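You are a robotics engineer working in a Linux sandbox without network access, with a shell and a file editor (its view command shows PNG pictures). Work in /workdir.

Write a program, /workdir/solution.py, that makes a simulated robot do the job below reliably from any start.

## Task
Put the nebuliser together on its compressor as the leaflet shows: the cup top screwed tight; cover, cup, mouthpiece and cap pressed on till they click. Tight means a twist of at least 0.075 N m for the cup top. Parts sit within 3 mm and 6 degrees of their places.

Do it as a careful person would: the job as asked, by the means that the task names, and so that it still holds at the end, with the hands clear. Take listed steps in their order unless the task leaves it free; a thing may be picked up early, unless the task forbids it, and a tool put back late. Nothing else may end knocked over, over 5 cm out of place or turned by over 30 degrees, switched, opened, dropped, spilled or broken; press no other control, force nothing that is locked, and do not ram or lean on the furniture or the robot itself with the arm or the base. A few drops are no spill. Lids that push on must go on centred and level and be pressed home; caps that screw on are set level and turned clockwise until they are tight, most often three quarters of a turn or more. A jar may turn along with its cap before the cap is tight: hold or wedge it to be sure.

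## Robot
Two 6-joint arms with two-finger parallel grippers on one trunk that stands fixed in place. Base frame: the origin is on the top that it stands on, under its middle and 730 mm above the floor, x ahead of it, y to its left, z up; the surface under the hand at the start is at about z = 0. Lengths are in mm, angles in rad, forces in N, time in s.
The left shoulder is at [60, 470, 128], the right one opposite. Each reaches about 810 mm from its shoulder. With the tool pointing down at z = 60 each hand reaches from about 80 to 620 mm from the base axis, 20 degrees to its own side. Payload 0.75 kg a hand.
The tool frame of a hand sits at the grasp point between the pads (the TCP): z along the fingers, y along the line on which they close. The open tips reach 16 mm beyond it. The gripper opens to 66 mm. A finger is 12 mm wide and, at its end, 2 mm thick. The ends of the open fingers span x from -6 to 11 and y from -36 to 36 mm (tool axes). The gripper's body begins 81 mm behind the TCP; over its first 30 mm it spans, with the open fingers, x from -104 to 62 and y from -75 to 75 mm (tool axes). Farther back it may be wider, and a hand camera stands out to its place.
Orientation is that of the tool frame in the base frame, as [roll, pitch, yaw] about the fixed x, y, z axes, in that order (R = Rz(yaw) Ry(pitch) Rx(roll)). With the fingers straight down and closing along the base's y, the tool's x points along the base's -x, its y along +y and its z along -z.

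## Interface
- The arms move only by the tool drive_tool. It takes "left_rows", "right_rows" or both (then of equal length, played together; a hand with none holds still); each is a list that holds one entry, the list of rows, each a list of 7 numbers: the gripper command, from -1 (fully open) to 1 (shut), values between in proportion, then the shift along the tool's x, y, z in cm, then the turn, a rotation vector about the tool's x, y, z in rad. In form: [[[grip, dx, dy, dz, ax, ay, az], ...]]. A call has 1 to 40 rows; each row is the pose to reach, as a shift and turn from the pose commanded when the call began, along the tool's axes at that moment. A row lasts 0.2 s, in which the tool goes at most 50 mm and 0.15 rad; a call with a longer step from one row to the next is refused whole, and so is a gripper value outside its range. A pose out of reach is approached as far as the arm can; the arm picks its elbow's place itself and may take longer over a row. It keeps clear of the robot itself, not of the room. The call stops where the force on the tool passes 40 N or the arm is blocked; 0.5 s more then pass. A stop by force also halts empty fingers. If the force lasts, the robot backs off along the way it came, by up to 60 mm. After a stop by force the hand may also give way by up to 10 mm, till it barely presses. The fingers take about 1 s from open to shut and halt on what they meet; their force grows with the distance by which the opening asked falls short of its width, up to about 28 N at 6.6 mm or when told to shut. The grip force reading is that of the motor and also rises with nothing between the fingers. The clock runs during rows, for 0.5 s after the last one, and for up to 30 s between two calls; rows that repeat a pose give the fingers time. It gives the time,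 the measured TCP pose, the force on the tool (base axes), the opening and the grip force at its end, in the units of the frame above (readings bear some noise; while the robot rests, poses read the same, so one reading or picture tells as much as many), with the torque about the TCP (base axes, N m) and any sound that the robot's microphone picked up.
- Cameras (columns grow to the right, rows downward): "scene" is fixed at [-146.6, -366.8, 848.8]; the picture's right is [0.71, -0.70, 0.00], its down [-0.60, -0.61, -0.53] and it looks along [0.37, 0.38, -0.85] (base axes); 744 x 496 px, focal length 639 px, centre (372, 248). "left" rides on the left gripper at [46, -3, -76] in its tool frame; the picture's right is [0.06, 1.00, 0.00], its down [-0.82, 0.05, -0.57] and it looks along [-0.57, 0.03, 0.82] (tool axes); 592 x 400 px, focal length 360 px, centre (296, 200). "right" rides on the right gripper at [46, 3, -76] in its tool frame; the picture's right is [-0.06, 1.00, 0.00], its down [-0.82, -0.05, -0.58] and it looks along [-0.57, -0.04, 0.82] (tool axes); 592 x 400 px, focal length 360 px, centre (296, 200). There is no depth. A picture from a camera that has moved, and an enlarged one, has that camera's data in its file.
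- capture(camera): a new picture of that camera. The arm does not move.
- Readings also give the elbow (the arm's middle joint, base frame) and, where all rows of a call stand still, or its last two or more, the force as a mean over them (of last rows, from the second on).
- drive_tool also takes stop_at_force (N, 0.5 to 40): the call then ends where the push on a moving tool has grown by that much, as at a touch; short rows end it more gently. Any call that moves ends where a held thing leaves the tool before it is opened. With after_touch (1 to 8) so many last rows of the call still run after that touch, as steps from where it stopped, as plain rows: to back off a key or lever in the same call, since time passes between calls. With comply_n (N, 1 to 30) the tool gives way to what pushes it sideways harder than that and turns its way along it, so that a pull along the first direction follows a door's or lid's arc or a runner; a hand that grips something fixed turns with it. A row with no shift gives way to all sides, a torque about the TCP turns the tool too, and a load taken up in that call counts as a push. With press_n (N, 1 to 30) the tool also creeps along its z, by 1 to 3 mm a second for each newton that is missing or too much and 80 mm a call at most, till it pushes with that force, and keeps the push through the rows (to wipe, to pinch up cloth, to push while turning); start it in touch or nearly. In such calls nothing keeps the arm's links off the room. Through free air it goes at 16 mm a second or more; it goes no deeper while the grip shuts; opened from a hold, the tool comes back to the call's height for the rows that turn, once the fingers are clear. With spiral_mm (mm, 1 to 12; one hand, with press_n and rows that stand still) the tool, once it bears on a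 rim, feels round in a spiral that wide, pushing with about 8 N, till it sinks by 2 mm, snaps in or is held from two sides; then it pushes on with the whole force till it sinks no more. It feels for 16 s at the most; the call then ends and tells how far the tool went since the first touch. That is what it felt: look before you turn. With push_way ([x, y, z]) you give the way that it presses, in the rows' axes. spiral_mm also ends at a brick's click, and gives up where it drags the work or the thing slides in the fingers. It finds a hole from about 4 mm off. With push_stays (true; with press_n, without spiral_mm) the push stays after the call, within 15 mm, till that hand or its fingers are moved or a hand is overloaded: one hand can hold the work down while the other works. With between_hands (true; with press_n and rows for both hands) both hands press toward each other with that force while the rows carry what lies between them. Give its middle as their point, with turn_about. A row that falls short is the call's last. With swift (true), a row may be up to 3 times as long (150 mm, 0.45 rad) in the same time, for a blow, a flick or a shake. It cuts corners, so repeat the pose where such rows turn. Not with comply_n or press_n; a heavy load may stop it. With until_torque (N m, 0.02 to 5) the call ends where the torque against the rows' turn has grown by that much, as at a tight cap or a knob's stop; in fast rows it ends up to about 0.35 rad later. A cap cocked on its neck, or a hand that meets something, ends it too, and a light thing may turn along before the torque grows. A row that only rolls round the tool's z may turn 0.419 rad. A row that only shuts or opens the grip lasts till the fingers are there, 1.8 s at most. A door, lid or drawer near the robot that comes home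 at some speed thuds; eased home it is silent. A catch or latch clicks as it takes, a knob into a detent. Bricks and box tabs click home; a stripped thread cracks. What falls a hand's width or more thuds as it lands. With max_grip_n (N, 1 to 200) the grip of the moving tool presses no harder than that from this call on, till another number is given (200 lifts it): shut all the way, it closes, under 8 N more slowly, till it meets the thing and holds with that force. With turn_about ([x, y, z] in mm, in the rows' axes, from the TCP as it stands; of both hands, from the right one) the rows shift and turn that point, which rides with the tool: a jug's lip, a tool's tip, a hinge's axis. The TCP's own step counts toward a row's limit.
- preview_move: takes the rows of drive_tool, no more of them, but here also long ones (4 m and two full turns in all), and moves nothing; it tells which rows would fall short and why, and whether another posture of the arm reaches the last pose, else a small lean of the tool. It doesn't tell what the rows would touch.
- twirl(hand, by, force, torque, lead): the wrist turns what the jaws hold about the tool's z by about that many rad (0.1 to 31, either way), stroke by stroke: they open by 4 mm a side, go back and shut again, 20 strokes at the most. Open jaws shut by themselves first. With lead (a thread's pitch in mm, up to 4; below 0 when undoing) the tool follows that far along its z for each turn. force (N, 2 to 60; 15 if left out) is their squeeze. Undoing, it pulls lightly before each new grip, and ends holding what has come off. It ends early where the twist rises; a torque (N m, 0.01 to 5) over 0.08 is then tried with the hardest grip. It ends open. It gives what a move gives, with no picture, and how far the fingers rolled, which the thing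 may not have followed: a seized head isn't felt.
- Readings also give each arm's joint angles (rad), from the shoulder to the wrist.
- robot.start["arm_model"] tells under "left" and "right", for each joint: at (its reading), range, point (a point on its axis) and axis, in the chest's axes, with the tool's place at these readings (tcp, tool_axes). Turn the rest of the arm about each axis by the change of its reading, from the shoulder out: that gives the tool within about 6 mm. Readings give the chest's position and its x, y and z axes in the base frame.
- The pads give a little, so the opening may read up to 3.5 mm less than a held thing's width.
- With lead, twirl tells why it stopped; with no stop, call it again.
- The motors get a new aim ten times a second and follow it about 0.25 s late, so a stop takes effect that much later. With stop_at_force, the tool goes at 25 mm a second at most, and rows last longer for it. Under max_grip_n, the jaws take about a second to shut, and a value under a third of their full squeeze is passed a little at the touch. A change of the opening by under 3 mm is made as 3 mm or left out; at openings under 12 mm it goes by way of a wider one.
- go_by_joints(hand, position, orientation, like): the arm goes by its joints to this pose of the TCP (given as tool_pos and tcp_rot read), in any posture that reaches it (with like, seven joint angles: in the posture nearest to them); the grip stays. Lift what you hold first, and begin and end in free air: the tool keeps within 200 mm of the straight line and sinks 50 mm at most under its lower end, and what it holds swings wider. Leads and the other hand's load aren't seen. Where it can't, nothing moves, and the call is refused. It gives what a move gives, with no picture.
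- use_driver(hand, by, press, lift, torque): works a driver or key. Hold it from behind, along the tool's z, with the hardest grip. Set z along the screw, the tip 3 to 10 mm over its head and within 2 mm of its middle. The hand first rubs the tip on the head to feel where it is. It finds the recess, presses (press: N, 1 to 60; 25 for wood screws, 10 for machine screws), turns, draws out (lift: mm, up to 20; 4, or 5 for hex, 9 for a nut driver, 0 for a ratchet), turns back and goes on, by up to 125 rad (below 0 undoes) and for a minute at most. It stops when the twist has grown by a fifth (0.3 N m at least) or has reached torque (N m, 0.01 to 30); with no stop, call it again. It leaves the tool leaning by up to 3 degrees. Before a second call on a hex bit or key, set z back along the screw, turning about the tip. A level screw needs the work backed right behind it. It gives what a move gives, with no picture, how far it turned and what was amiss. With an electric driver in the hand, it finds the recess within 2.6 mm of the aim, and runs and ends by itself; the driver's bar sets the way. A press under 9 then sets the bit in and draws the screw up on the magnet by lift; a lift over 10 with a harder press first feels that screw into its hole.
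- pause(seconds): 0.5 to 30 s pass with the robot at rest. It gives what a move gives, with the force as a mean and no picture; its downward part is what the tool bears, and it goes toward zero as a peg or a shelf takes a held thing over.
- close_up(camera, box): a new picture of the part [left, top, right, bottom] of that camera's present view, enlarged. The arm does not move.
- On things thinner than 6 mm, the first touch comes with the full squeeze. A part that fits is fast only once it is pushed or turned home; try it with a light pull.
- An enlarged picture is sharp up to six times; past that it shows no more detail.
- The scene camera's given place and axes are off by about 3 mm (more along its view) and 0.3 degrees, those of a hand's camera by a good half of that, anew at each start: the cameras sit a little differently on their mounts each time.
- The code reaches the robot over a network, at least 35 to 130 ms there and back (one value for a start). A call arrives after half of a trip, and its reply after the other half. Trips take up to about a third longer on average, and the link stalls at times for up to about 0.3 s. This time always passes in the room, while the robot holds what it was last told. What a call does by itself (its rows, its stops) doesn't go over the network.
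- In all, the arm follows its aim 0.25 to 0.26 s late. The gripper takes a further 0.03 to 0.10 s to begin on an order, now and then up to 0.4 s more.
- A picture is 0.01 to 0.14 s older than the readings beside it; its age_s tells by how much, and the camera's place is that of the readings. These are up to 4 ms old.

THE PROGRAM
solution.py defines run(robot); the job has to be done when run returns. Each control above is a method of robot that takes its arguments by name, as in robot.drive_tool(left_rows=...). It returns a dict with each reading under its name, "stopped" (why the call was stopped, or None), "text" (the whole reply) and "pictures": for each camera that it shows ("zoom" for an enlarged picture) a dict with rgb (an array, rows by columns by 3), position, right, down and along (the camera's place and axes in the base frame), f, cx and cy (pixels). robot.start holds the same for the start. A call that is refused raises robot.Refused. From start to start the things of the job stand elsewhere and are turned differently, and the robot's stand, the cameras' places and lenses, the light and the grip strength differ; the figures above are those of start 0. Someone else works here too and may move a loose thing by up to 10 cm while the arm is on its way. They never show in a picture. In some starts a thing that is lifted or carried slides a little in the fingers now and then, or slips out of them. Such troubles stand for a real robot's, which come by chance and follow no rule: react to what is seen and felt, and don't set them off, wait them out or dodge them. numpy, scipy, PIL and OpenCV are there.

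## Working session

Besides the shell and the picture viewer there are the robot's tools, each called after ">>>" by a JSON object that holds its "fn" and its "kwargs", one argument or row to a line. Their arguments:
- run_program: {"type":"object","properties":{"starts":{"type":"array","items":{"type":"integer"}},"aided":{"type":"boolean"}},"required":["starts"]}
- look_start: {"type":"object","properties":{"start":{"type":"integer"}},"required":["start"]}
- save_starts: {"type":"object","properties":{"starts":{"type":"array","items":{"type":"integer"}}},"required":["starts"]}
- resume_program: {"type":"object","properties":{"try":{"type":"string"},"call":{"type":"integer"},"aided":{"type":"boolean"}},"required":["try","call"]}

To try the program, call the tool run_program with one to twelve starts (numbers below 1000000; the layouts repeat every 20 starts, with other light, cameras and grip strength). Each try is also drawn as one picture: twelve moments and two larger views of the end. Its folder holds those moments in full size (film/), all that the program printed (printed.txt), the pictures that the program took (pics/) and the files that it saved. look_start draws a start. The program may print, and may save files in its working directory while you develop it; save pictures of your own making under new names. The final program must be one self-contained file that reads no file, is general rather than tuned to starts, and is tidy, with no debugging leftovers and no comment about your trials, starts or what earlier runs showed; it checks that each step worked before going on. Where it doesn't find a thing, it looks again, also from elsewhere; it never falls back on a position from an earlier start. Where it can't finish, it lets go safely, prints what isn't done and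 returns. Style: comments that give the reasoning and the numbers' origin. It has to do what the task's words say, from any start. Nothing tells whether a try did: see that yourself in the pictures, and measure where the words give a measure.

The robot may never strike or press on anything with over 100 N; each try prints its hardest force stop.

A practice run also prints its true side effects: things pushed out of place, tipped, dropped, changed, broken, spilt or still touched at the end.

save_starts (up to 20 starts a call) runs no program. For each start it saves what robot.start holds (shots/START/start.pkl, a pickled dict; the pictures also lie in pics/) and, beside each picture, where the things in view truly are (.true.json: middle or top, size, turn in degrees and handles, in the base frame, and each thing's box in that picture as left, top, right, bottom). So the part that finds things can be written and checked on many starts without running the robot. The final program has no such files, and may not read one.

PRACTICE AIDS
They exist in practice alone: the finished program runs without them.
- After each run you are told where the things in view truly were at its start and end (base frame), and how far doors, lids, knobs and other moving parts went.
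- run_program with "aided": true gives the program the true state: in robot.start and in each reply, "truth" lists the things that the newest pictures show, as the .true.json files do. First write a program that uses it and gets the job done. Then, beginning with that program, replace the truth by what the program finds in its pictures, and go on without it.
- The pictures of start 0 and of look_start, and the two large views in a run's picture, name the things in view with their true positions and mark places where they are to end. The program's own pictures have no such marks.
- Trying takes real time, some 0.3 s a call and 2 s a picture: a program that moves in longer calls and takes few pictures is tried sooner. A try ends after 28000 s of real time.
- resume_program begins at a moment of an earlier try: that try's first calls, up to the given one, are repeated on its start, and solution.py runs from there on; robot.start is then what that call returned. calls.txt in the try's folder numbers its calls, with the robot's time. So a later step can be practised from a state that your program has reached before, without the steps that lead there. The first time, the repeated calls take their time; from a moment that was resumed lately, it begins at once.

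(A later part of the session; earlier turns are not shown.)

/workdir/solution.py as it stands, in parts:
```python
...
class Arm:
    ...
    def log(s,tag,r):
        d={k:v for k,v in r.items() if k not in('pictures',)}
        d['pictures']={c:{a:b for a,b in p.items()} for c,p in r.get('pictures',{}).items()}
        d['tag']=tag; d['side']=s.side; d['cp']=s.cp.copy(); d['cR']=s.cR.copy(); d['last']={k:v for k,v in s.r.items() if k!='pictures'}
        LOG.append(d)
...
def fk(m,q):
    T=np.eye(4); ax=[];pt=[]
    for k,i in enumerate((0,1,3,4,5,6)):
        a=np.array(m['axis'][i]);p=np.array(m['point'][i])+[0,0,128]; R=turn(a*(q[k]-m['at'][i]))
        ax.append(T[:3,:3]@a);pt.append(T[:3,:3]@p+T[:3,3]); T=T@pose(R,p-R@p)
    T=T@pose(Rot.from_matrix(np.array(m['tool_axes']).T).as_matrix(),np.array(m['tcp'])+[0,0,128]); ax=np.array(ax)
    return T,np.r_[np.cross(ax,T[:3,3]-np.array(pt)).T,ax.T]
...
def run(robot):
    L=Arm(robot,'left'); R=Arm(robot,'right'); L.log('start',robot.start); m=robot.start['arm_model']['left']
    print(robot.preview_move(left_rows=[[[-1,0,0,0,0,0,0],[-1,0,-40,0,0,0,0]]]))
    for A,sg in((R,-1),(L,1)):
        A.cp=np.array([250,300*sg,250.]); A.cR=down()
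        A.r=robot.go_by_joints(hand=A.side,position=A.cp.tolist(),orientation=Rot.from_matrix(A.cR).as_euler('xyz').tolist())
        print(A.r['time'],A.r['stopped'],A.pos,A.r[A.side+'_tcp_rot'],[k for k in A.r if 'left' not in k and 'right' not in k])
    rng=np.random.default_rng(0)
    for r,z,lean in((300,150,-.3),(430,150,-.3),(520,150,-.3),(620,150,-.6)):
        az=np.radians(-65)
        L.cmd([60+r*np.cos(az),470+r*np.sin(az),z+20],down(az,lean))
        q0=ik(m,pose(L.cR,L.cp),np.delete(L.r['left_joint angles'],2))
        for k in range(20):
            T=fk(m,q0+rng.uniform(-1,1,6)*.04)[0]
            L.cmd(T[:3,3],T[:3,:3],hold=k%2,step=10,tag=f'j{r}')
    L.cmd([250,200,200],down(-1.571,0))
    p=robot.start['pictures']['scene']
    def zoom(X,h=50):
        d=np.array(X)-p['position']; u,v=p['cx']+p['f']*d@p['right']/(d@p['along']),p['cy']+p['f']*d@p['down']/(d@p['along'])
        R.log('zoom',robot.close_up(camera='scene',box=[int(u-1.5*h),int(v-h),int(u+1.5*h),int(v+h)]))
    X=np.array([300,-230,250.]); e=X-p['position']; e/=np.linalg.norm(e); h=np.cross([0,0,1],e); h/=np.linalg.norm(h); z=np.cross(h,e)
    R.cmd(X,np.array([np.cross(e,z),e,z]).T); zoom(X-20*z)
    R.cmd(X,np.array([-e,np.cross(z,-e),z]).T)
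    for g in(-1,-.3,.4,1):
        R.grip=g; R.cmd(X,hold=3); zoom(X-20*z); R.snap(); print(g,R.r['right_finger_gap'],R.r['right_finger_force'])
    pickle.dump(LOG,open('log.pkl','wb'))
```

View /workdir/pics/m.png

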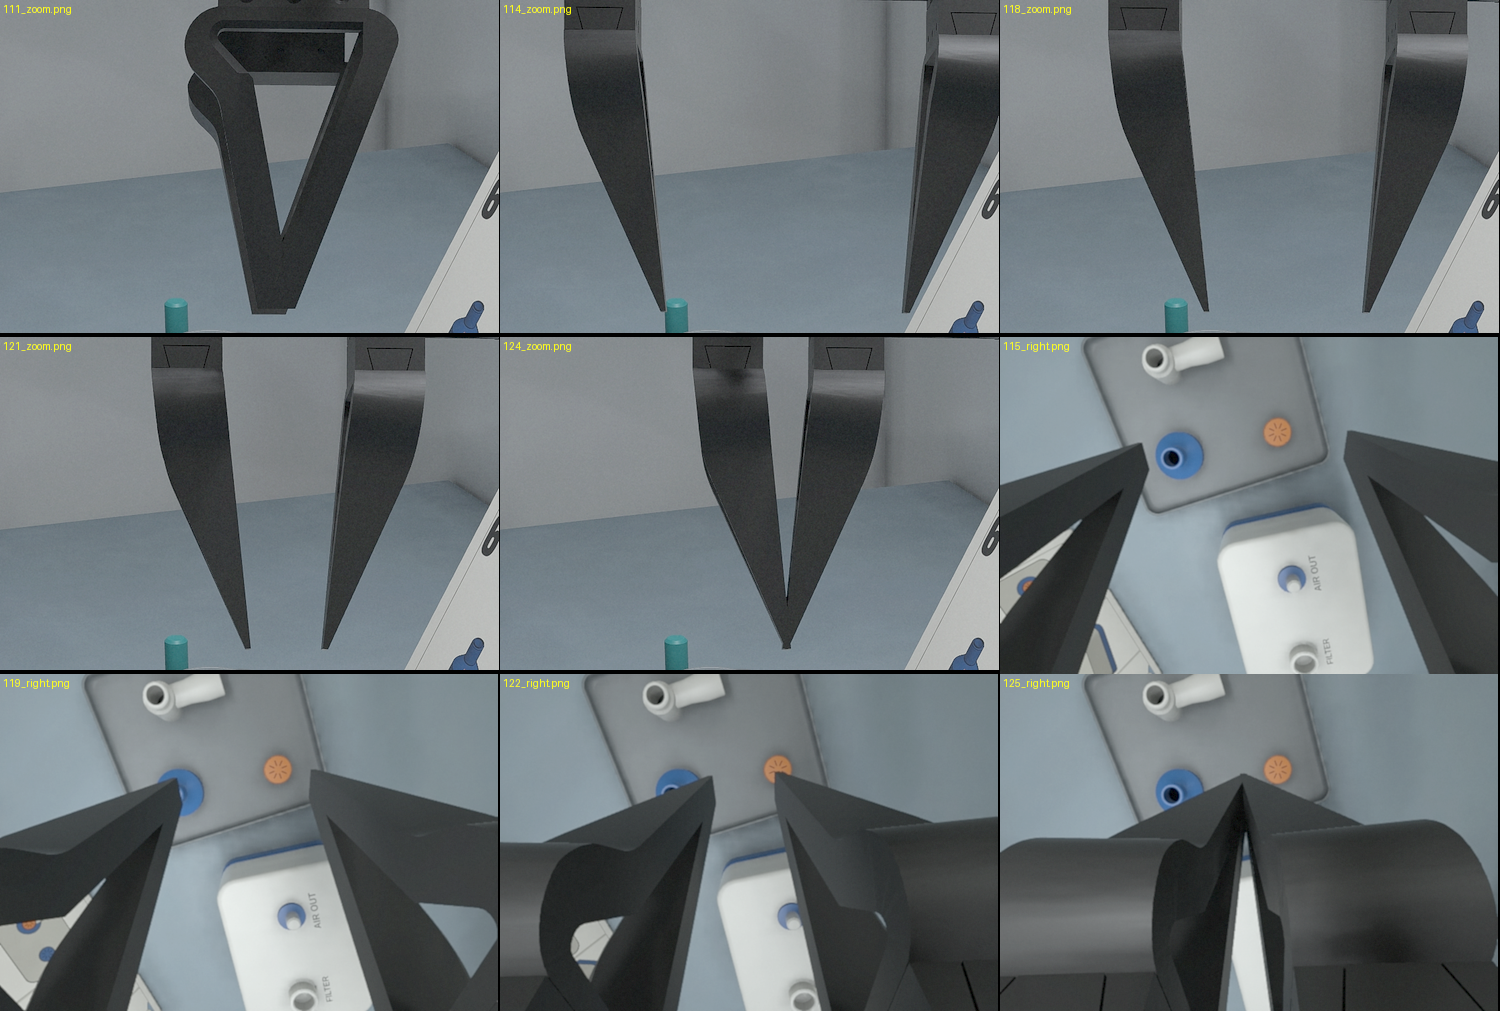

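```bash
cd /workdir
mkdir -p src; cat > src/10_geometry.py <<'EOF'
"""Assemble the nebuliser on its compressor, in the order of the leaflet.

The arms are soft and their readings are off by degrees, while the fits leave
about a millimetre.  So the hand cameras do the measuring: wire models of the
things are fitted to the edges in the pictures.  Each arm first calibrates
itself on the compressor; then each part is found, picked up, measured in the
fingers, lined up over its seat, pushed or screwed home, and inspected.

Lengths are in mm, angles in rad, forces in N.  A pose is a 4 x 4 matrix.
"""
from collections import namedtuple
from dataclasses import dataclass
from itertools import product

import cv2
import numpy as np
from numpy.linalg import inv, norm
from scipy.optimize import least_squares
from scipy.spatial import ConvexHull
from scipy.spatial.transform import Rotation

DEG = np.pi / 180


class Trouble(Exception):
    """A step has not worked; the message says what was seen or felt."""


# ----------------------------------------------------------------- geometry

def pose(rotation=None, position=(0, 0, 0)):
    matrix = np.eye(4)
    if rotation is not None:
        matrix[:3, :3] = rotation
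    matrix[:3, 3] = position
    return matrix


def shifted(x=0.0, y=0.0, z=0.0):
    return pose(position=(x, y, z))


def turned(x=0.0, y=0.0, z=0.0):
    """The pose that turns by the rotation vector (x, y, z)."""
    return pose(cv2.Rodrigues(np.array([x, y, z], float))[0])


def turn_of(matrix):
    return Rotation.from_matrix(matrix[:3, :3]).as_rotvec()


def heading_of(matrix):
    return np.arctan2(matrix[1, 0], matrix[0, 0])


def tilt_of(matrix):
    return np.arccos(np.clip(matrix[2, 2], -1, 1))


def wrapped(angle):
    return (angle + np.pi) % (2 * np.pi) - np.pi


def carried(matrix, points):
    return np.asarray(points, float) @ matrix[:3, :3].T + matrix[:3, 3]


def difference(goal, now):
    """The shift and the turn (base axes) that lead from now to goal."""
    return np.r_[goal[:3, 3] - now[:3, 3], turn_of(goal @ inv(now))]


def steps(reach, step):
    return np.arange(-reach, reach + step / 2, step)


# -------------------------------------------------------------- wire models

def circle(radius, z, x=0.0, y=0.0):
    angles = np.linspace(0, 2 * np.pi, 48, endpoint=False)
    return np.c_[x + radius * np.cos(angles), y + radius * np.sin(angles), np.full(48, z)]


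def lathed(*profile, x=0.0, y=0.0):
    """The corners of a round body with the given (radius, height) profile."""
    return np.vstack([circle(radius, z, x, y) for radius, z in profile])


class Shape:
    """Convex bodies and further visible rings, cut into short bits of edge.

    Each bit knows the normals of the two faces that meet in it, which tell
    whether it is an outline or a crease as seen from a given place.
    """

    BIT = 2.0                    # length of a bit
    CREASE = np.cos(25 * DEG)    # flatter folds only stand for a smooth surface

    def __init__(self, bodies, rings=(), clear=(), above=-np.inf):
        self.solids = []
        edges = []
        for index, corners in enumerate([*bodies, *clear]):
            hull = ConvexHull(corners)
            if index < len(bodies):
                self.solids.append(np.unique(hull.equations.round(5), axis=0))
            normals = hull.equations[:, :3]
            for face, corner in product(range(len(normals)), range(3)):
                other = hull.neighbors[face, corner]
                if other > face and normals[face] @ normals[other] < 0.99999:
                    ends = hull.points[np.delete(hull.simplices[face], corner)]
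                    edges.append((*ends, normals[face], normals[other]))
        for ring in rings:       # opposite normals: an outline from everywhere
            edges += [(a, b, (0, 0, 1), (0, 0, -1)) for a, b in zip(ring, np.roll(ring, 1, 0))]
        bits = []
        for a, b, one, other in edges:
            count = max(1, round(norm(b - a) / self.BIT))
            bits += [(a + (b - a) * (k + 0.5) / count, (b - a) / count, one, other)
                     for k in range(count)]
        self.bits = np.array([bit for bit in bits if bit[0][2] > above])

    @classmethod
    def joined(cls, *placed):
        """One shape out of several (shape, pose) pairs."""
        whole = cls([])
        whole.solids = [planes @ inv(at) for shape, at in placed for planes in shape.solids]
        whole.bits = np.vstack([shape.bits @ at[:3, :3].T + np.outer([1, 0, 0, 0], at[:3, 3])
                                for shape, at in placed])
        return whole

    def hides(self, points, eye, margin=-0.08):
        """Which points lie behind the bodies, these grown by margin."""
        hidden = np.zeros(len(points), bool)
        for planes in self.solids:
            start = points @ planes[:, :3].T + planes[:, 3] - margin
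            slope = planes[:, :3] @ eye + planes[:, 3] - margin - start
            crossing = -start / np.where(slope == 0, 1e-9, slope)
            enters = np.where(slope < 0, crossing, 0).max(1, initial=0)
            leaves = np.where(slope >= 0, crossing, 1).min(1, initial=1)
            hidden |= enters < leaves
        return hidden

    def edges(self, eye):
        """The middles and spans of the bits that show from eye."""
        middle, span, one, other = self.bits.transpose(1, 0, 2)
        front_one = ((eye - middle) * one).sum(1) > 0
        front_other = ((eye - middle) * other).sum(1) > 0
        shows = (front_one != front_other) | (front_one & ((one * other).sum(1) < self.CREASE))
        shows[shows] = ~self.hides(middle[shows], eye)
        return middle[shows], span[shows]


EOF
cat > src/20_things.py <<'EOF'
# ---------------------------------------------------------------- the things
# All dimensions are measured on enlarged pictures.  A thing's frame has its
# origin in the middle of its foot, with z up.  The compressor's x runs from
# the filter socket toward the air outlet; its labelled front faces -y.

SOCKET = dict(x=-44.8, y=4.9)
OUTLET = dict(x=39.9, y=0.0)
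DECK = 80.0          # height of the compressor's top
TRAY = 4.0           # height of a tray's floor


def housing():
    """168 x 128 mm, with corners of radius 20.4 and a top edge of radius 5."""
    quarter = np.linspace(0, np.pi / 2, 9)
    profile = [(20.4, 20.0)] + [(15.4 + 5 * np.cos(a), DECK - 5 + 5 * np.sin(a)) for a in quarter]
    return np.array([(sx * (63.6 + r * np.cos(a)), sy * (43.6 + r * np.sin(a)), z)
                     for (r, z), a, sx, sy in product(profile, quarter, (-1, 1), (-1, 1))])


def spout_section(out, half_width, half_height):
    """An oval of the mouthpiece's spout, which points along -y."""
    ring = circle(1.0, 0.0)
    return np.c_[half_width * ring[:, 0], np.full(len(ring), -out), 29 + half_height * ring[:, 1]]


COMPRESSOR = Shape([housing(),
                    lathed((14, 80), (14, 90.8), (12.8, 92), **SOCKET),
                    lathed((13, 80), (13, 84), **OUTLET),
                    lathed((6, 84), (6, 96.5), (4.5, 98), **OUTLET)],
                   rings=[circle(10, 92, **SOCKET)], above=30)

# The finger on the tool's +y side with the gripper shut: blade and knuckle.
FINGER = np.array([[(x, y, 16) for x in (-2.5, 7.5) for y in (0, 2)]
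                   + [(x, y, -38) for x in (-22, 19) for y in (4.5, 24)],
                   [(x, y, -43) for x in (-24, 25) for y in (5, 26)]
                   + [(x, y, -62) for x in (-30, 35) for y in (6, 26)]], float)


def fingers(gap):
    return Shape([(body + (0, gap / 2, 0)) * (1, side, 1) for body in FINGER for side in (1, -1)])


@dataclass(eq=False)
class Part:
    name: str
    shape: Shape
    colour: str
    height: float
    radius: float         # at its widest
    grip_height: float    # where the fingertips take it
    grip_width: float
    seat: np.ndarray      # its place in the compressor's frame
    meets: float          # this far over the seat its foot meets its counterpart
    fit: str              # "loose", "click" or "screw"
    round: bool = True


FILTER = Part(
    "air filter", Shape([lathed((8.5, 0), (9.5, 1), (9.5, 21), (8.5, 22))]),
    "white", 22, 9.5, 16, 19, shifted(**SOCKET, z=80), 12, "loose")
COVER = Part(
    "filter cover", Shape([lathed((16.9, 0), (17, 26), (16, 27))]),
    "blue", 27, 17, 15, 34, shifted(**SOCKET, z=80), 12, "click")
CUP = Part(
    "cup", Shape([lathed((4.5, 24), (4.5, 39), (2.2, 46))],
                 rings=[circle(18.5, 56), circle(21, 56)],
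                 clear=[lathed((11, 0), (11, 16)), lathed((11, 16), (21, 22), (21, 56))]),
    "clear", 56, 21, 42, 42, shifted(**OUTLET, z=84), 14, "click")
BAFFLE = Part(
    "baffle", Shape([lathed((9.5, 0), (9.5, 24), (6, 27)), lathed((6, 27), (6, 48.5), (4.5, 50))]),
    "teal", 50, 9.5, 40, 12, shifted(**OUTLET, z=108), 22, "loose")
CUP_TOP = Part(
    "cup top", Shape([lathed((24.4, 0), (24.5, 15), (11, 26)),
                      lathed((11, 26), (11, 44.8), (9.8, 46))], rings=[circle(8, 46)]),
    "blue", 46, 24.5, 7, 49, shifted(**OUTLET, z=128), 12, "screw")
MOUTHPIECE = Part(
    "mouthpiece", Shape([lathed((14, 0), (14, 40)), lathed((11, 40), (11, 49), (10, 50)),
                         np.r_[spout_section(10, 10, 9), spout_section(30, 11, 8)],
                         np.r_[spout_section(30, 11, 8), spout_section(58, 13, 7.5)]],
                        rings=[circle(8, 50)]),
    "white", 50, 14, 45, 22, shifted(**OUTLET, z=156), 18, "click", round=False)
CAP = Part(
    "valve cap", Shape([lathed((14, 0), (14, 14), (13, 15))]),
    "orange", 15, 14, 7, 28, shifted(**OUTLET, z=196), 10, "click")

LEAFLET_ORDER = (FILTER, COVER, CUP, BAFFLE, CUP_TOP, MOUTHPIECE, CAP)


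EOF
cat > src/30_vision.py <<'EOF'
# -------------------------------------------------------------------- vision

class View:
    """A picture, the pose of its camera, and what stands in its way.

    screens are (shape, pose) pairs; edges behind them are not looked for.
    """

    def __init__(self, picture, camera, screens=()):
        self.camera, self.screens = camera, list(screens)
        self.f = picture["f"]
        self.centre = np.array([picture["cx"], picture["cy"]]) - 0.5    # as array indices
        self.image = cv2.GaussianBlur(picture["rgb"].astype(np.float32), (0, 0), 0.8)
        self.size = np.array(self.image.shape[1::-1])
        # Most of a picture is plain, so the median step in it is its grain.
        self.grain = np.median(norm(self.image[::4, 2:] - self.image[::4, :-2], axis=2)) + 0.5

    def pixels(self, points):
        local = (points - self.camera[:3, 3]) @ self.camera[:3, :3]
        return self.centre + self.f * local[..., :2] / np.maximum(local[..., 2:], 1.0)

    def ground(self, pixel, height):
        """The point at that height which shows in that pixel."""
        ray = self.camera[:3, :3] @ np.r_[(pixel - self.centre) / self.f, 1]
        return self.camera[:3, 3] + ray * (height - self.camera[2, 3]) / min(ray[2], -0.05)

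    def scale(self, point):
        """Pixels per mm near a point."""
        return self.f / max((point - self.camera[:3, 3]) @ self.camera[:3, 2], 30.0)

    def shows(self, points):
        pixels = self.pixels(points)
        free = ((pixels > 3) & (pixels < self.size - 4)).all(1)
        for shape, at in self.screens:
            free &= ~shape.hides(carried(inv(at), points),
                                 carried(inv(at), self.camera[:3, 3]), margin=1.0)
        return free

    def edges(self, shape, at):
        """The bits of a shape at that pose which show, in the shape's frame."""
        middle, span = shape.edges(carried(inv(at), self.camera[:3, 3]))
        free = self.shows(carried(at, middle))
        return middle[free], span[free]

    def across(self, at, middle, span):
        """The bits' unit normals and lengths in the picture."""
        along = (self.pixels(carried(at, middle + span / 2))
                 - self.pixels(carried(at, middle - span / 2)))
        length = norm(along, axis=1) + 1e-9
        return along[:, ::-1] * (1, -1) / length[:, None], length

    def directions(self, blur):
        """The direction of the edges near each pixel, as a doubled angle.

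        Edges well above the grain all count alike, whatever the light.
        """
        smooth = cv2.GaussianBlur(self.image, (0, 0), max(blur / 2, 0.3))
        dx, dy = (cv2.Sobel(smooth, -1, k, 1 - k, scale=0.25) for k in (1, 0))
        xx, yy, xy = (dx * dx).sum(2), (dy * dy).sum(2), (dx * dy).sum(2)
        faint = (6 + 2 * self.grain) / max(blur / 2, 1)
        field = np.dstack([xx - yy, 2 * xy]) / (xx + yy + faint ** 2)[..., None]
        return cv2.GaussianBlur(field.astype(np.float32), (0, 0), blur / 2)

    def nearest_edges(self, pixels, normals, reach):
        """How far along each normal the likeliest edge lies, and if there is one."""
        offsets = steps(np.ceil(reach) + 2, 0.5)
        line = pixels[:, None] + normals[:, None] * offsets[:, None]
        sideways = (normals[:, ::-1] * (1, -1))[:, None]
        colours = sum(sampled(self.image, line + k * sideways) for k in (-2, 0, 2)) / 3
        rise = norm(colours[:, 4:] - colours[:, :-4], axis=2)
        before, here, after = rise[:, :-2], rise[:, 1:-1], rise[:, 2:]
        offsets = offsets[3:-3]
        peak = (here >= before) & (here > after) & (here > 2 + 1.8 * self.grain)
        merit = peak * np.sqrt(here) * np.exp(-(offsets / reach) ** 2)
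        best = np.arange(len(pixels)), merit.argmax(1)
        bend = np.minimum(before[best] - 2 * here[best] + after[best], -1e-6)
        between = np.clip(0.25 * (before[best] - after[best]) / bend, -0.5, 0.5)
        return offsets[best[1]] + between, peak[best]

    def coloured(self, colour):
        """How much each pixel has a part's colour, from 0 to 1.

        The dyed parts are far more saturated than the bluish table, and the
        white ones are brighter than the table and the trays.
        """
        red, green, blue = (self.image + 4).transpose(2, 0, 1)
        if colour == "blue":
            degree = np.minimum((1 - red / blue - 0.45) / 0.1, (1 - green / blue - 0.2) / 0.1)
        elif colour == "teal":
            degree = np.minimum((1 - red / green - 0.3) / 0.1, (green / blue - 0.82) / 0.08)
        elif colour == "orange":
            degree = (1 - blue / red - 0.3) / 0.15
        else:
            darkest, lightest = self.image.min(2) + 4, self.image.max(2) + 4
            degree = (darkest / lightest - 0.62) / 0.1
            if colour == "white":
                around = cv2.medianBlur(np.minimum(darkest, 255).astype(np.uint8), 101)
                degree = np.minimum(degree, (darkest / (around + 1.0) - 1.05) / 0.2)
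        return np.clip(degree, 0, 1).astype(np.float32)


def sampled(image, pixels):
    pixels = pixels.astype(np.float32)
    return cv2.remap(image, pixels[..., 0], pixels[..., 1], cv2.INTER_LINEAR,
                     borderMode=cv2.BORDER_REPLICATE)


def scan(view, field, shape, guess, poses):
    """How well the shape's edges lie on the picture's, for poses near guess."""
    middle, span = view.edges(shape, guess)
    if len(middle) < 15:
        return np.zeros(len(poses))
    thin = slice(None, None, 1 + len(middle) // 200)
    middle, span = middle[thin], span[thin]
    normals, length = view.across(guess, middle, span)
    wanted = np.c_[normals[:, 0] ** 2 - normals[:, 1] ** 2, 2 * normals.prod(1)]
    points = middle @ poses[:, :3, :3].transpose(0, 2, 1) + poses[:, None, :3, 3]
    return (sampled(field, view.pixels(points)) * wanted).sum(2) @ length / length.sum()


Fit = namedtuple("Fit", "pose support")     # support: share of the edges that were found


def fit(views, shape, guess, reach, expected, slack):
    """Pull a shape's edges onto those in the views, from up to reach mm away.

    slack says how far the pose may lie from the expected one: standard
    deviations of a shift along, then a turn about, the shape's own axes.
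    """
    at, support = guess, 0.0
    for window in np.r_[np.geomspace(reach, 0.35, 6), 0.35]:
        slopes, misses, weights, widths, total = [], [], [], [], 0.0
        for view in views:
            middle, span = view.edges(shape, at)
            if len(middle) < 10:
                continue
            points = carried(at, middle)
            scale = view.scale(points.mean(0))
            pixels = view.pixels(points)
            normals, length = view.across(at, middle, span)
            width = max(window * scale, 1.5)
            offset, found = view.nearest_edges(pixels, normals, width)
            # How a bit moves across itself in the picture when the shape moves.
            pull = np.stack([((view.pixels(points + 0.01 * axis) - pixels) * normals).sum(1)
                             for axis in at[:3, :3].T], 1) / 0.01
            weight = np.minimum(length / scale / Shape.BIT, 1)
            total += weight.sum()
            # An edge is known to 0.7 px, the model's dimensions to 0.15 mm.
            doubt = np.hypot(0.7, 0.15 * scale)
            slopes.append(np.c_[pull, np.cross(middle, pull)][found] / doubt)
            misses.append(offset[found] / doubt)
            weights.append(weight[found])
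            widths.append(np.full(found.sum(), width / doubt))
        if total < 8:
            return Fit(at, 0.0)
        slope, miss, weight, width = map(np.concatenate, (slopes, misses, weights, widths))
        back = difference(inv(at) @ expected, np.eye(4))
        firmness = np.diag(1 / np.square(slack))
        move = np.zeros(6)
        for _ in range(5):       # reweighting: stray edges lose their say
            say = slope.T * weight / (1 + (3 * (miss - slope @ move) / width) ** 2)
            move = np.linalg.solve(say @ slope + firmness, say @ miss + firmness @ back)
        support = weight[abs(miss - slope @ move) < 0.7 * width].sum() / total
        at = at @ shifted(*move[:3]) @ turned(*move[3:])
    return Fit(at, support)


def find_compressor(view):
    """The compressor's pose, or None; the camera's may be off by 6 degrees.

    The blue disc of the outlet gives the place, the outline the heading.
    """
    _, _, stats, middles = cv2.connectedComponentsWithStats(
        (view.coloured("blue") > 0.5).astype(np.uint8))
    best = Fit(None, 0.5)
    for (_, _, width, height, _), pixel in zip(stats[1:], middles[1:]):
        disc = view.ground(pixel, 84)
        scale = view.scale(disc)
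        if not 17 < max(width, height) / scale < 36:      # the disc is 26 mm wide
            continue
        field = view.directions(5 * scale)
        ray = (disc - view.camera[:3, 3]) / norm(disc - view.camera[:3, 3])
        trials = []
        for heading in np.arange(0, 360, 30) * DEG:
            near = [shifted(*disc + depth * ray) @ turned(z=heading + extra)
                    @ inv(shifted(**OUTLET, z=84))
                    for depth, extra in product((0, -15, 15), np.roll(steps(15, 3), 6) * DEG)]
            merit = scan(view, field, COMPRESSOR, near[0], np.array(near))
            trials.append((merit.max(), near[merit.argmax()]))
        guess = max(trials, key=lambda trial: trial[0])[1]
        slack = [30, 30, 30, 0.1, 0.1, 0.1]
        rough = fit([view], COMPRESSOR, guess, 10, guess, slack)
        found = fit([view], COMPRESSOR, rough.pose, 5, guess, slack)
        if found.support > best.support:
            best = found
    return best.pose


EOF
cat > src/40_arm.py <<'EOF'
# ------------------------------------------------------------------ the arms

TIPS = np.array([2.5, 0.0, 15.0])    # between the fingertips, in the tool's frame
WIDE = 66.0                          # the gripper's full opening
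# Torque per rad of lag, shoulder to wrist, in N mm.
STIFFNESS = np.array([43, 265, 227, 10, 37, 10]) * 1e3


def hand_at(tips, heading, lean):
    """The tool's pose with the fingers pointing down, leaning toward heading.

    They close level and across the heading; the camera looks along it.
    """
    down = pose(np.diag([-1.0, 1.0, -1.0]))
    return shifted(*tips) @ turned(z=heading) @ down @ turned(y=-lean) @ shifted(*-TIPS)


def camera_of(picture):
    axes = np.array([picture["right"], picture["down"], picture["along"]]).T
    return pose(Rotation.from_matrix(axes).as_matrix(), picture["position"])


class Arm:
    """One arm.  Poses passed in and out are true ones, as far as calibrated.

    self.errors holds what calibrate() finds: six joint offsets, the bending
    of three links under their weight, and the camera's shift and turn.
    """

    def __init__(self, robot, side):
        self.robot, self.side = robot, side
        model = robot.start["arm_model"][side]
        chest = pose(np.transpose(robot.start["chest axes"]), robot.start["chest position"])
        self.joints = [k for k, (low, high) in enumerate(model["range"]) if high > low]
        self.axes = np.array(model["axis"])[self.joints] @ chest[:3, :3].T
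        self.pivots = carried(chest, model["point"])[self.joints]
        self.rest = np.array(model["at"])[self.joints]
        self.limits = np.array(model["range"])[self.joints].T
        tool_axes = Rotation.from_matrix(np.transpose(model["tool_axes"])).as_matrix()
        self.rest_tool = chest @ pose(tool_axes, model["tcp"])
        self.shoulder = self.pivots[1]
        self.wrist = carried(inv(self.rest_tool), self.pivots[4])     # in the tool's frame
        self.errors = np.zeros(15)
        self.opening = WIDE
        self.play = np.zeros(6)      # where each joint is in its friction band, -1 to 1
        self.heard = []
        self.read(robot.start)
        self.aim = self.reading
        self.mount = inv(self.reading) @ camera_of(robot.start["pictures"][side])

    # kinematics

    def chain(self, angles):
        """The tool's pose at these joint angles, and the Jacobian."""
        link, axes, pivots = np.eye(4), [], []
        for axis, pivot, angle in zip(self.axes, self.pivots, angles - self.rest):
            axes.append(link[:3, :3] @ axis)
            pivots.append(carried(link, pivot))
            link = link @ shifted(*pivot) @ turned(*axis * angle) @ shifted(*-pivot)
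        tool = link @ self.rest_tool
        return tool, np.c_[np.cross(axes, tool[:3, 3] - pivots), axes].T

    def unchain(self, goal, angles):
        """The joint angles near those given that bring the tool to goal."""
        for _ in range(40):
            tool, jacobian = self.chain(angles)
            change = np.linalg.lstsq(jacobian, difference(goal, tool), rcond=None)[0]
            angles = angles + change / max(1, abs(change).max() / 0.4)
            if abs(change).max() < 1e-6:
                return angles
        raise Trouble(f"a pose is out of the {self.side} arm's reach")

    def misreading(self, angles, errors):
        """By how much the true joint angles exceed those read."""
        lever = -self.chain(angles)[1][2]      # of a weight at the tool, about each joint
        upper, fore, hand = errors[6:9]
        return errors[:6] + lever * [0, upper / 400, fore / 300, hand / 200, hand / 200, 0]

    def true_tool(self, angles, errors):
        return self.chain(angles + self.misreading(angles, errors))[0]

    def true_mount(self, errors):
        return shifted(*errors[9:12]) @ self.mount @ turned(*errors[12:])

    @property
    def tool(self):
        return self.true_tool(self.angles, self.errors)

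    def stretch(self, goal):
        """The distance from the shoulder to the wrist; 606 mm is a straight arm."""
        return norm(carried(goal, self.wrist) - self.shoulder)

    def bearing(self, point):
        return np.arctan2(point[1] - self.shoulder[1], point[0] - self.shoulder[0])

    def solve(self, goal, near=None):
        """The readings at which the tool is truly at goal, elbow up."""
        if near is None:
            swing = self.bearing(carried(goal, self.wrist)) - self.bearing(self.pivots[4])
            near = self.rest.copy()
            near[0] += swing * self.axes[0, 2]
            near[5] += heading_of(inv(self.chain(near)[0]) @ goal) * self.roll_sense
            angles = wrapped(self.unchain(goal, near))
        else:
            angles = self.unchain(goal, near)
        rough = angles - self.misreading(angles, self.errors)
        return angles - self.misreading(rough, self.errors)

    @property
    def roll_sense(self):
        """1 if the last joint counts up as the tool turns about its z, else -1."""
        return np.sign(self.axes[5] @ self.rest_tool[:3, 2])

    def reaches(self, goal, stretch=575):
        """Whether goal is well away from joint limits, a straight arm and a straight wrist."""
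        if not 170 < self.stretch(goal) < stretch:
            return False
        try:
            angles = self.solve(goal)
        except Trouble:
            return False
        low, high = self.limits
        return angles[4] > 0.45 and (angles > low + 0.12).all() and (angles < high - 0.12).all()

    # moving

    def read(self, reply):
        turn = Rotation.from_euler("xyz", reply[f"{self.side}_tcp_rot"]).as_matrix()
        self.reading = pose(turn, reply[f"{self.side}_tool_pos"])
        # The pose is given more finely than the angles are.
        self.angles = self.unchain(self.reading,
                                   np.array(reply[f"{self.side}_joint angles"])[self.joints])
        self.gap = reply[f"{self.side}_finger_gap"]
        self.force = np.array(reply[f"{self.side}_force"])
        self.torque = np.array(reply[f"{self.side}_wrist_torque"])
        self.heard += [line for line in reply["text"].splitlines() if "click" in line]

    def drive(self, aims, **options):
        """Command these poses, one a row; tells why the call stopped, if it did."""
        rows = []
        for aim in aims:
            change = inv(self.aim) @ aim
            rows.append([1 - 2 * self.opening / WIDE, *change[:3, 3] / 10, *turn_of(change)])
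        reply = self.robot.drive_tool(**{f"{self.side}_rows": [np.array(rows).tolist()]}, **options)
        self.read(reply)
        self.aim = self.reading if reply["stopped"] else aims[-1]
        return reply["stopped"]

    def grip(self, opening, **options):
        self.opening = float(np.clip(opening, 0, WIDE))
        self.drive([self.aim] * 3, **options)

    def sag_and_band(self, angles):
        """The middle and half width of the band by which each joint trails its aim.

        Measured by moving the joints to and fro; at the shoulder both grow
        with the lever of the arm's weight.
        """
        out = norm((carried(self.chain(angles)[0], self.wrist) - self.shoulder)[:2])
        return (np.array([0, -0.044 * out, -7, 0, -1.5, 0]) / 1000,
                np.array([1, 0.025 * out, 5, 1, 1, 1]) / 1000)

    def go_by_joints(self, goal):
        """A rough move through free air, after which the commanded pose is known."""
        self.read(self.robot.go_by_joints(
            hand=self.side, position=goal[:3, 3].tolist(),
            orientation=Rotation.from_matrix(goal[:3, :3]).as_euler("xyz").tolist()))
        self.aim = goal

    def travel(self, goal, pace=30.0):
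        """Go to goal in a straight line, to within a few mm, pace mm a row.

        The hand turns as the joints would, which keeps them within their limits.
        """
        start, end = self.angles, self.solve(goal)
        here, there = self.chain(start)[0][:3, 3], self.chain(end)[0][:3, 3]
        # Easing in and out makes the longest row half as long again as the mean.
        turning = sum(norm(turn_of(inv(self.chain(start + (end - start) * k / 8)[0])
                                   @ self.chain(start + (end - start) * (k + 1) / 8)[0]))
                      for k in range(8))
        count = int(1.5 * max(norm(there - here) / pace, turning / 0.12)) + 2
        extra = self.unchain(self.aim, start) - start
        aims, before = [], start
        for share in np.arange(1, count + 1) / count:
            eased = share * share * (3 - 2 * share)
            angles = start + (end - start) * eased
            angles = self.unchain(pose(self.chain(angles)[0][:3, :3],
                                       here + (there - here) * eased), angles)
            sag, band = self.sag_and_band(angles)
            self.play = np.clip(self.play + (angles - before) / 0.002, -1, 1)
            extra += np.clip(sag + self.play * band - extra, -0.015, 0.015)
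            aims.append(self.chain(angles + extra)[0])
            before = angles
        aims.append(aims[-1])
        for first in range(0, len(aims), 20):      # 20 rows stay under half a turn
            stopped = self.drive(aims[first:first + 20])
            if stopped:
                raise Trouble(stopped)

    def nudge(self, goal, push=0.0):
        """Shift the aim by what is missing to a nearby goal, and press push N harder down.

        A joint that has to turn back is first taken across its friction band.
        """
        start = self.angles
        missing = self.solve(goal, start) - start
        band = self.sag_and_band(start)[1]
        way = np.where(abs(missing) > 0.0015, np.sign(missing), self.play)
        change = missing + (way - self.play) * band - push * self.chain(start)[1][2] / STIFFNESS
        aimed = self.unchain(self.aim, start)
        count = 1 + int(abs(missing).max() / 0.02)
        stopped = self.drive([self.chain(aimed + change - missing * k / count)[0]
                              for k in range(count - 1, -1, -1)])
        moved = self.angles - start
        self.play = np.where(abs(moved) > 0.003, np.sign(moved), way)
        if stopped:
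            raise Trouble(stopped)

    def settle(self, goal, within=0.8):
        """Nudge until the fingertips are that near to where goal has them."""
        for _ in range(8):
            if norm(carried(goal, TIPS) - carried(self.tool, TIPS)) < within:
                break
            self.nudge(goal)

    # seeing

    def look(self, around=None):
        """A view from the hand's camera, enlarged on some points if they are given."""
        camera = self.tool @ self.true_mount(self.errors)
        if around is None:
            picture = self.robot.capture(camera=self.side)["pictures"][self.side]
        else:
            whole = View(self.robot.start["pictures"][self.side], camera)
            pixels = np.clip(whole.pixels(around), 0, whole.size)
            # Enlarging more than four times only spreads the edges' grain.
            half = whole.size / 2 * np.clip((np.ptp(pixels, axis=0) / whole.size).max(), 0.25, 1)
            middle = np.clip((pixels.min(0) + pixels.max(0)) / 2, half, whole.size - half)
            box = [int(round(edge)) for edge in (*middle - half, *middle + half)]
            picture = self.robot.close_up(camera=self.side, box=box)["pictures"]["zoom"]
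        return View(picture, camera, [(fingers(self.gap), self.tool)])

    def calibrate(self, sightings):
        """Fit self.errors to (angles, compressor's pose in the camera's frame) pairs.

        The compressor stands level on the table; its pose is returned.
        """
        # The likely sizes of the errors, after the robot's description.
        likely = np.r_[[1.5 * DEG] * 3, [3 * DEG] * 3, [0.5 * DEG] * 3, [1.2] * 3, [0.2 * DEG] * 3]
        deck = shifted(z=DECK)

        def standing(values):
            return shifted(*values[15:17]) @ turned(z=values[17])

        def misfits(values):
            errors = values[:15] * likely
            misses = [difference(self.true_tool(angles, errors) @ self.true_mount(errors)
                                 @ seen @ deck, standing(values) @ deck)
                      / np.repeat([0.3, 0.15 * DEG], 3) for angles, seen in sightings]
            return np.r_[np.ravel(misses), values[:15]]

        angles, seen = sightings[-1]
        guess = self.true_tool(angles, self.errors) @ self.true_mount(self.errors) @ seen
        best = least_squares(misfits, np.r_[self.errors / likely, guess[:2, 3], heading_of(guess)],
                             loss="soft_l1", f_scale=2.0, x_scale="jac")
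        self.errors = best.x[:15] * likely
        return standing(best.x), abs(best.fun[:-15]).max()


EOF
cat > dev/debug.py <<'EOF'


# ======================= DEBUG TAIL =======================
import pickle as _pk, time as _time, traceback as _tb
_LOG=[]; _FITS=[]; _N=[0]
class _Spy:
    def __init__(s,robot): s._r=robot; s.start=robot.start; s.Refused=robot.Refused; s.last=robot.start; s.t=0
    def __getattr__(s,name):
        f=getattr(s._r,name)
        def g(**kw):
            r=f(**kw); _N[0]+=1
            _LOG.append((name,kw,{k:v for k,v in r.items() if k!='pictures'}))
            for p in r.get('pictures',{}).values(): p['n']=_N[0]
            if 'time' in r: s.last=r; s.t=r['time']
            if r.get('truth'): s.truth={**getattr(s,'truth',{}),**{t['name']:t for t in r['truth']}}
            extra=[l for l in r['text'].splitlines() if not l.startswith(('time','left_','right_','chest','left joints','right joints','taken')) and 'times; it has' not in l]
            if extra: print('   !!',_N[0],name,extra)
            return r
        return g
_vi=View.__init__
def _vinit(s,picture,camera,screens=()):
    _vi(s,picture,camera,screens); s.picture=picture
View.__init__=_vinit
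_fit=fit
def overlay(v,shape,at):
    im=cv2.resize(v.picture['rgb'],None,fx=1.5,fy=1.5,interpolation=cv2.INTER_CUBIC)
    for p in (v.pixels(carried(at,v.edges(shape,at)[0]))+.5)*1.5-.5:
        cv2.circle(im,tuple(np.round(p*8).astype(int)),7,(255,0,0),-1,cv2.LINE_AA,3)
    return im
def fit(views,shape,guess,reach,expected,slack):
    r=_fit(views,shape,guess,reach,expected,slack)
    name=next((p.name.replace(' ','') for p in LEAFLET_ORDER if p.shape is shape),'comp')
    for v in views:
        im=overlay(v,shape,r.pose); cv2.putText(im,'%.2f'%r.support,(5,50),0,.8,(255,255,0),2)
        key=(v.picture.get('n',0),name)
        if r.support>=_BEST.get(key,0): _BEST[key]=r.support; cv2.imwrite('o%04d_%s.jpg'%key,im[:,:,::-1])
        _PICS[key[0]]={**v.picture,'rgb':cv2.imencode('.png',v.picture['rgb'])[1]} if key[0] not in _PICS else _PICS[key[0]]
    _FITS.append(dict(name=name,views=[(v.picture.get('n',0),v.camera,[(s.solids,a) for s,a in v.screens]) for v in views],guess=guess,reach=reach,expected=expected,slack=slack,pose=r.pose,support=r.support))
    return r
_BEST={}; _PICS={}
def say(*a):
    print('[%d]'%_N[0],*[np.round(x,2) if isinstance(x,(np.ndarray,float)) else x for x in a])
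_run=run
def run(robot):
    np.set_printoptions(suppress=True,linewidth=200,precision=2)
    t=_time.process_time(); w=_time.time()
    try: _run(_Spy(robot))
    except Exception: _tb.print_exc(file=__import__('sys').stdout)
    _pk.dump(dict(log=_LOG,fits=_FITS,pics=_PICS,start=robot.start),open('log.pkl','wb'))
    print('cpu %.0f wall %.0f'%(_time.process_time()-t,_time.time()-w))
EOF
cat > build.sh <<'EOF'
#!/bin/bash
cd /workdir; cat src/[0-9]*.py "$@" > solution.py; python3 -c "import solution"
EOF
cat > dev/t_comp.py <<'EOF'
import sys,pickle,time; sys.path.insert(0,'.')
exec(''.join(open(f'src/{f}').read() for f in('10_geometry.py','20_things.py','30_vision.py','40_arm.py')))
np.set_printoptions(suppress=True,precision=2)
LOG=pickle.load(open('runs/004_start8/log.pkl','rb'))
class Rb: start=LOG[0]
for side in('left','right'):
    A=Arm(Rb,side); S=[]
    for d in LOG:
        if d['tag']!='snap' or d['side']!=side: continue
        A.read(d['last']); v=View(d['pictures'][side],A.tool@A.mount,[(fingers(66),A.tool)])
        t=time.time(); c=find_compressor(v)
        print(side,None if c is None else (c[:3,3],round(heading_of(c)/DEG,1),round(fit([v],COMPRESSOR,c,1,c,[9]*6).support,2)),round(time.time()-t,2))
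        if c is not None: S.append((A.angles,inv(v.camera)@c))
    t=time.time(); c,e=A.calibrate(S); print(c[:3,3],heading_of(c)/DEG,e,A.errors[:9]/DEG,A.errors[9:12],time.time()-t)
ims=[]
L=pickle.load(open('runs/008_start18/log.pkl','rb')); Rb.start=L[0]; A=Arm(Rb,'right')
for d in L:
    if d['tag']=='snap':
        v=View(d['pictures']['right'],A.mount,[(fingers(d['last']['right_finger_gap']),np.eye(4))])
        g=np.stack(np.meshgrid(np.arange(4,588,6),np.arange(4,396,6)),-1).reshape(-1,2)
        P=carried(A.mount,np.c_[(g-v.centre)/v.f,np.ones(len(g))]*300); im=d['pictures']['right']['rgb'].copy()
        for p in g[~v.shows(P)]: cv2.circle(im,tuple(p),1,(255,0,0),-1)
        ims.append(im)
cv2.imwrite('pics/m.png',np.hstack([ims[0],ims[2]])[:,:,::-1])
EOF
python3 dev/t_comp.py
```

```text
left None 0.31
left (array([218.69, -11.57,  -6.  ]), np.float64(-126.1), np.float64(0.88)) 0.21
left None 0.0
left (array([224.92, -14.63,  -6.05]), np.float64(-126.1), np.float64(0.85)) 0.47
left (array([222.26, -17.99,  -4.37]), np.float64(-126.5), np.float64(0.83)) 0.36
left (array([226.92, -19.53,  -5.66]), np.float64(-126.2), np.float64(0.85)) 0.2
left (array([222.5 , -19.9 ,  -5.81]), np.float64(-126.5), np.float64(0.85)) 0.2
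left (array([224.94, -24.8 ,  -5.56]), np.float64(-126.3), np.float64(0.84)) 0.2
left (array([220.24, -21.9 ,  -6.99]), np.float64(-126.4), np.float64(0.84)) 0.2
left (array([213.84, -13.33,  -5.68]), np.float64(-126.2), np.float64(0.89)) 0.33
left None 0.0
left None 0.22
[206.41 -19.44   0.  ] -130.30544733747408 1.7420117742489827 [-0.01 -0.82  0.26  1.7   0.59 -3.77  0.21 -0.04  0.3 ] [ 0.41 -0.19 -1.95] 1.029510736465454
right None 0.16
right (array([215.86,  -6.01,   1.71]), np.float64(-130.2), np.float64(0.89)) 0.34
right None 0.0
right (array([217.08,  -5.29,   1.8 ]), np.float64(-130.0), np.float64(0.89)) 0.33
right (array([215.11,  -6.31,   4.32]), np.float64(-129.3), np.float64(0.82)) 0.75
right (array([217.51,  -4.98,   1.77]), np.float64(-129.5), np.float64(0.89)) 0.21
right (array([216.36,  -7.65,   3.94]), np.float64(-129.2), np.float64(0.82)) 0.34
right (array([217.38,  -4.54,   2.06]), np.float64(-129.2), np.float64(0.87)) 0.2
right (array([217.64,  -7.03,   1.14]), np.float64(-129.5), np.float64(0.84)) 0.2
right (array([215.79,  -5.82,   1.61]), np.float64(-130.1), np.float64(0.86)) 0.2
right (array([212.95,  -4.87,   2.42]), np.float64(-129.4), np.float64(0.85)) 0.2
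right None 0.17
[203.94 -16.22   0.  ] -129.45831084861163 1.8236930222750423 [ 0.01  0.1   0.11  1.16  1.85  0.08 -0.08  0.11 -0.22] [-0.98  1.83  0.61] 0.9912583827972412
```

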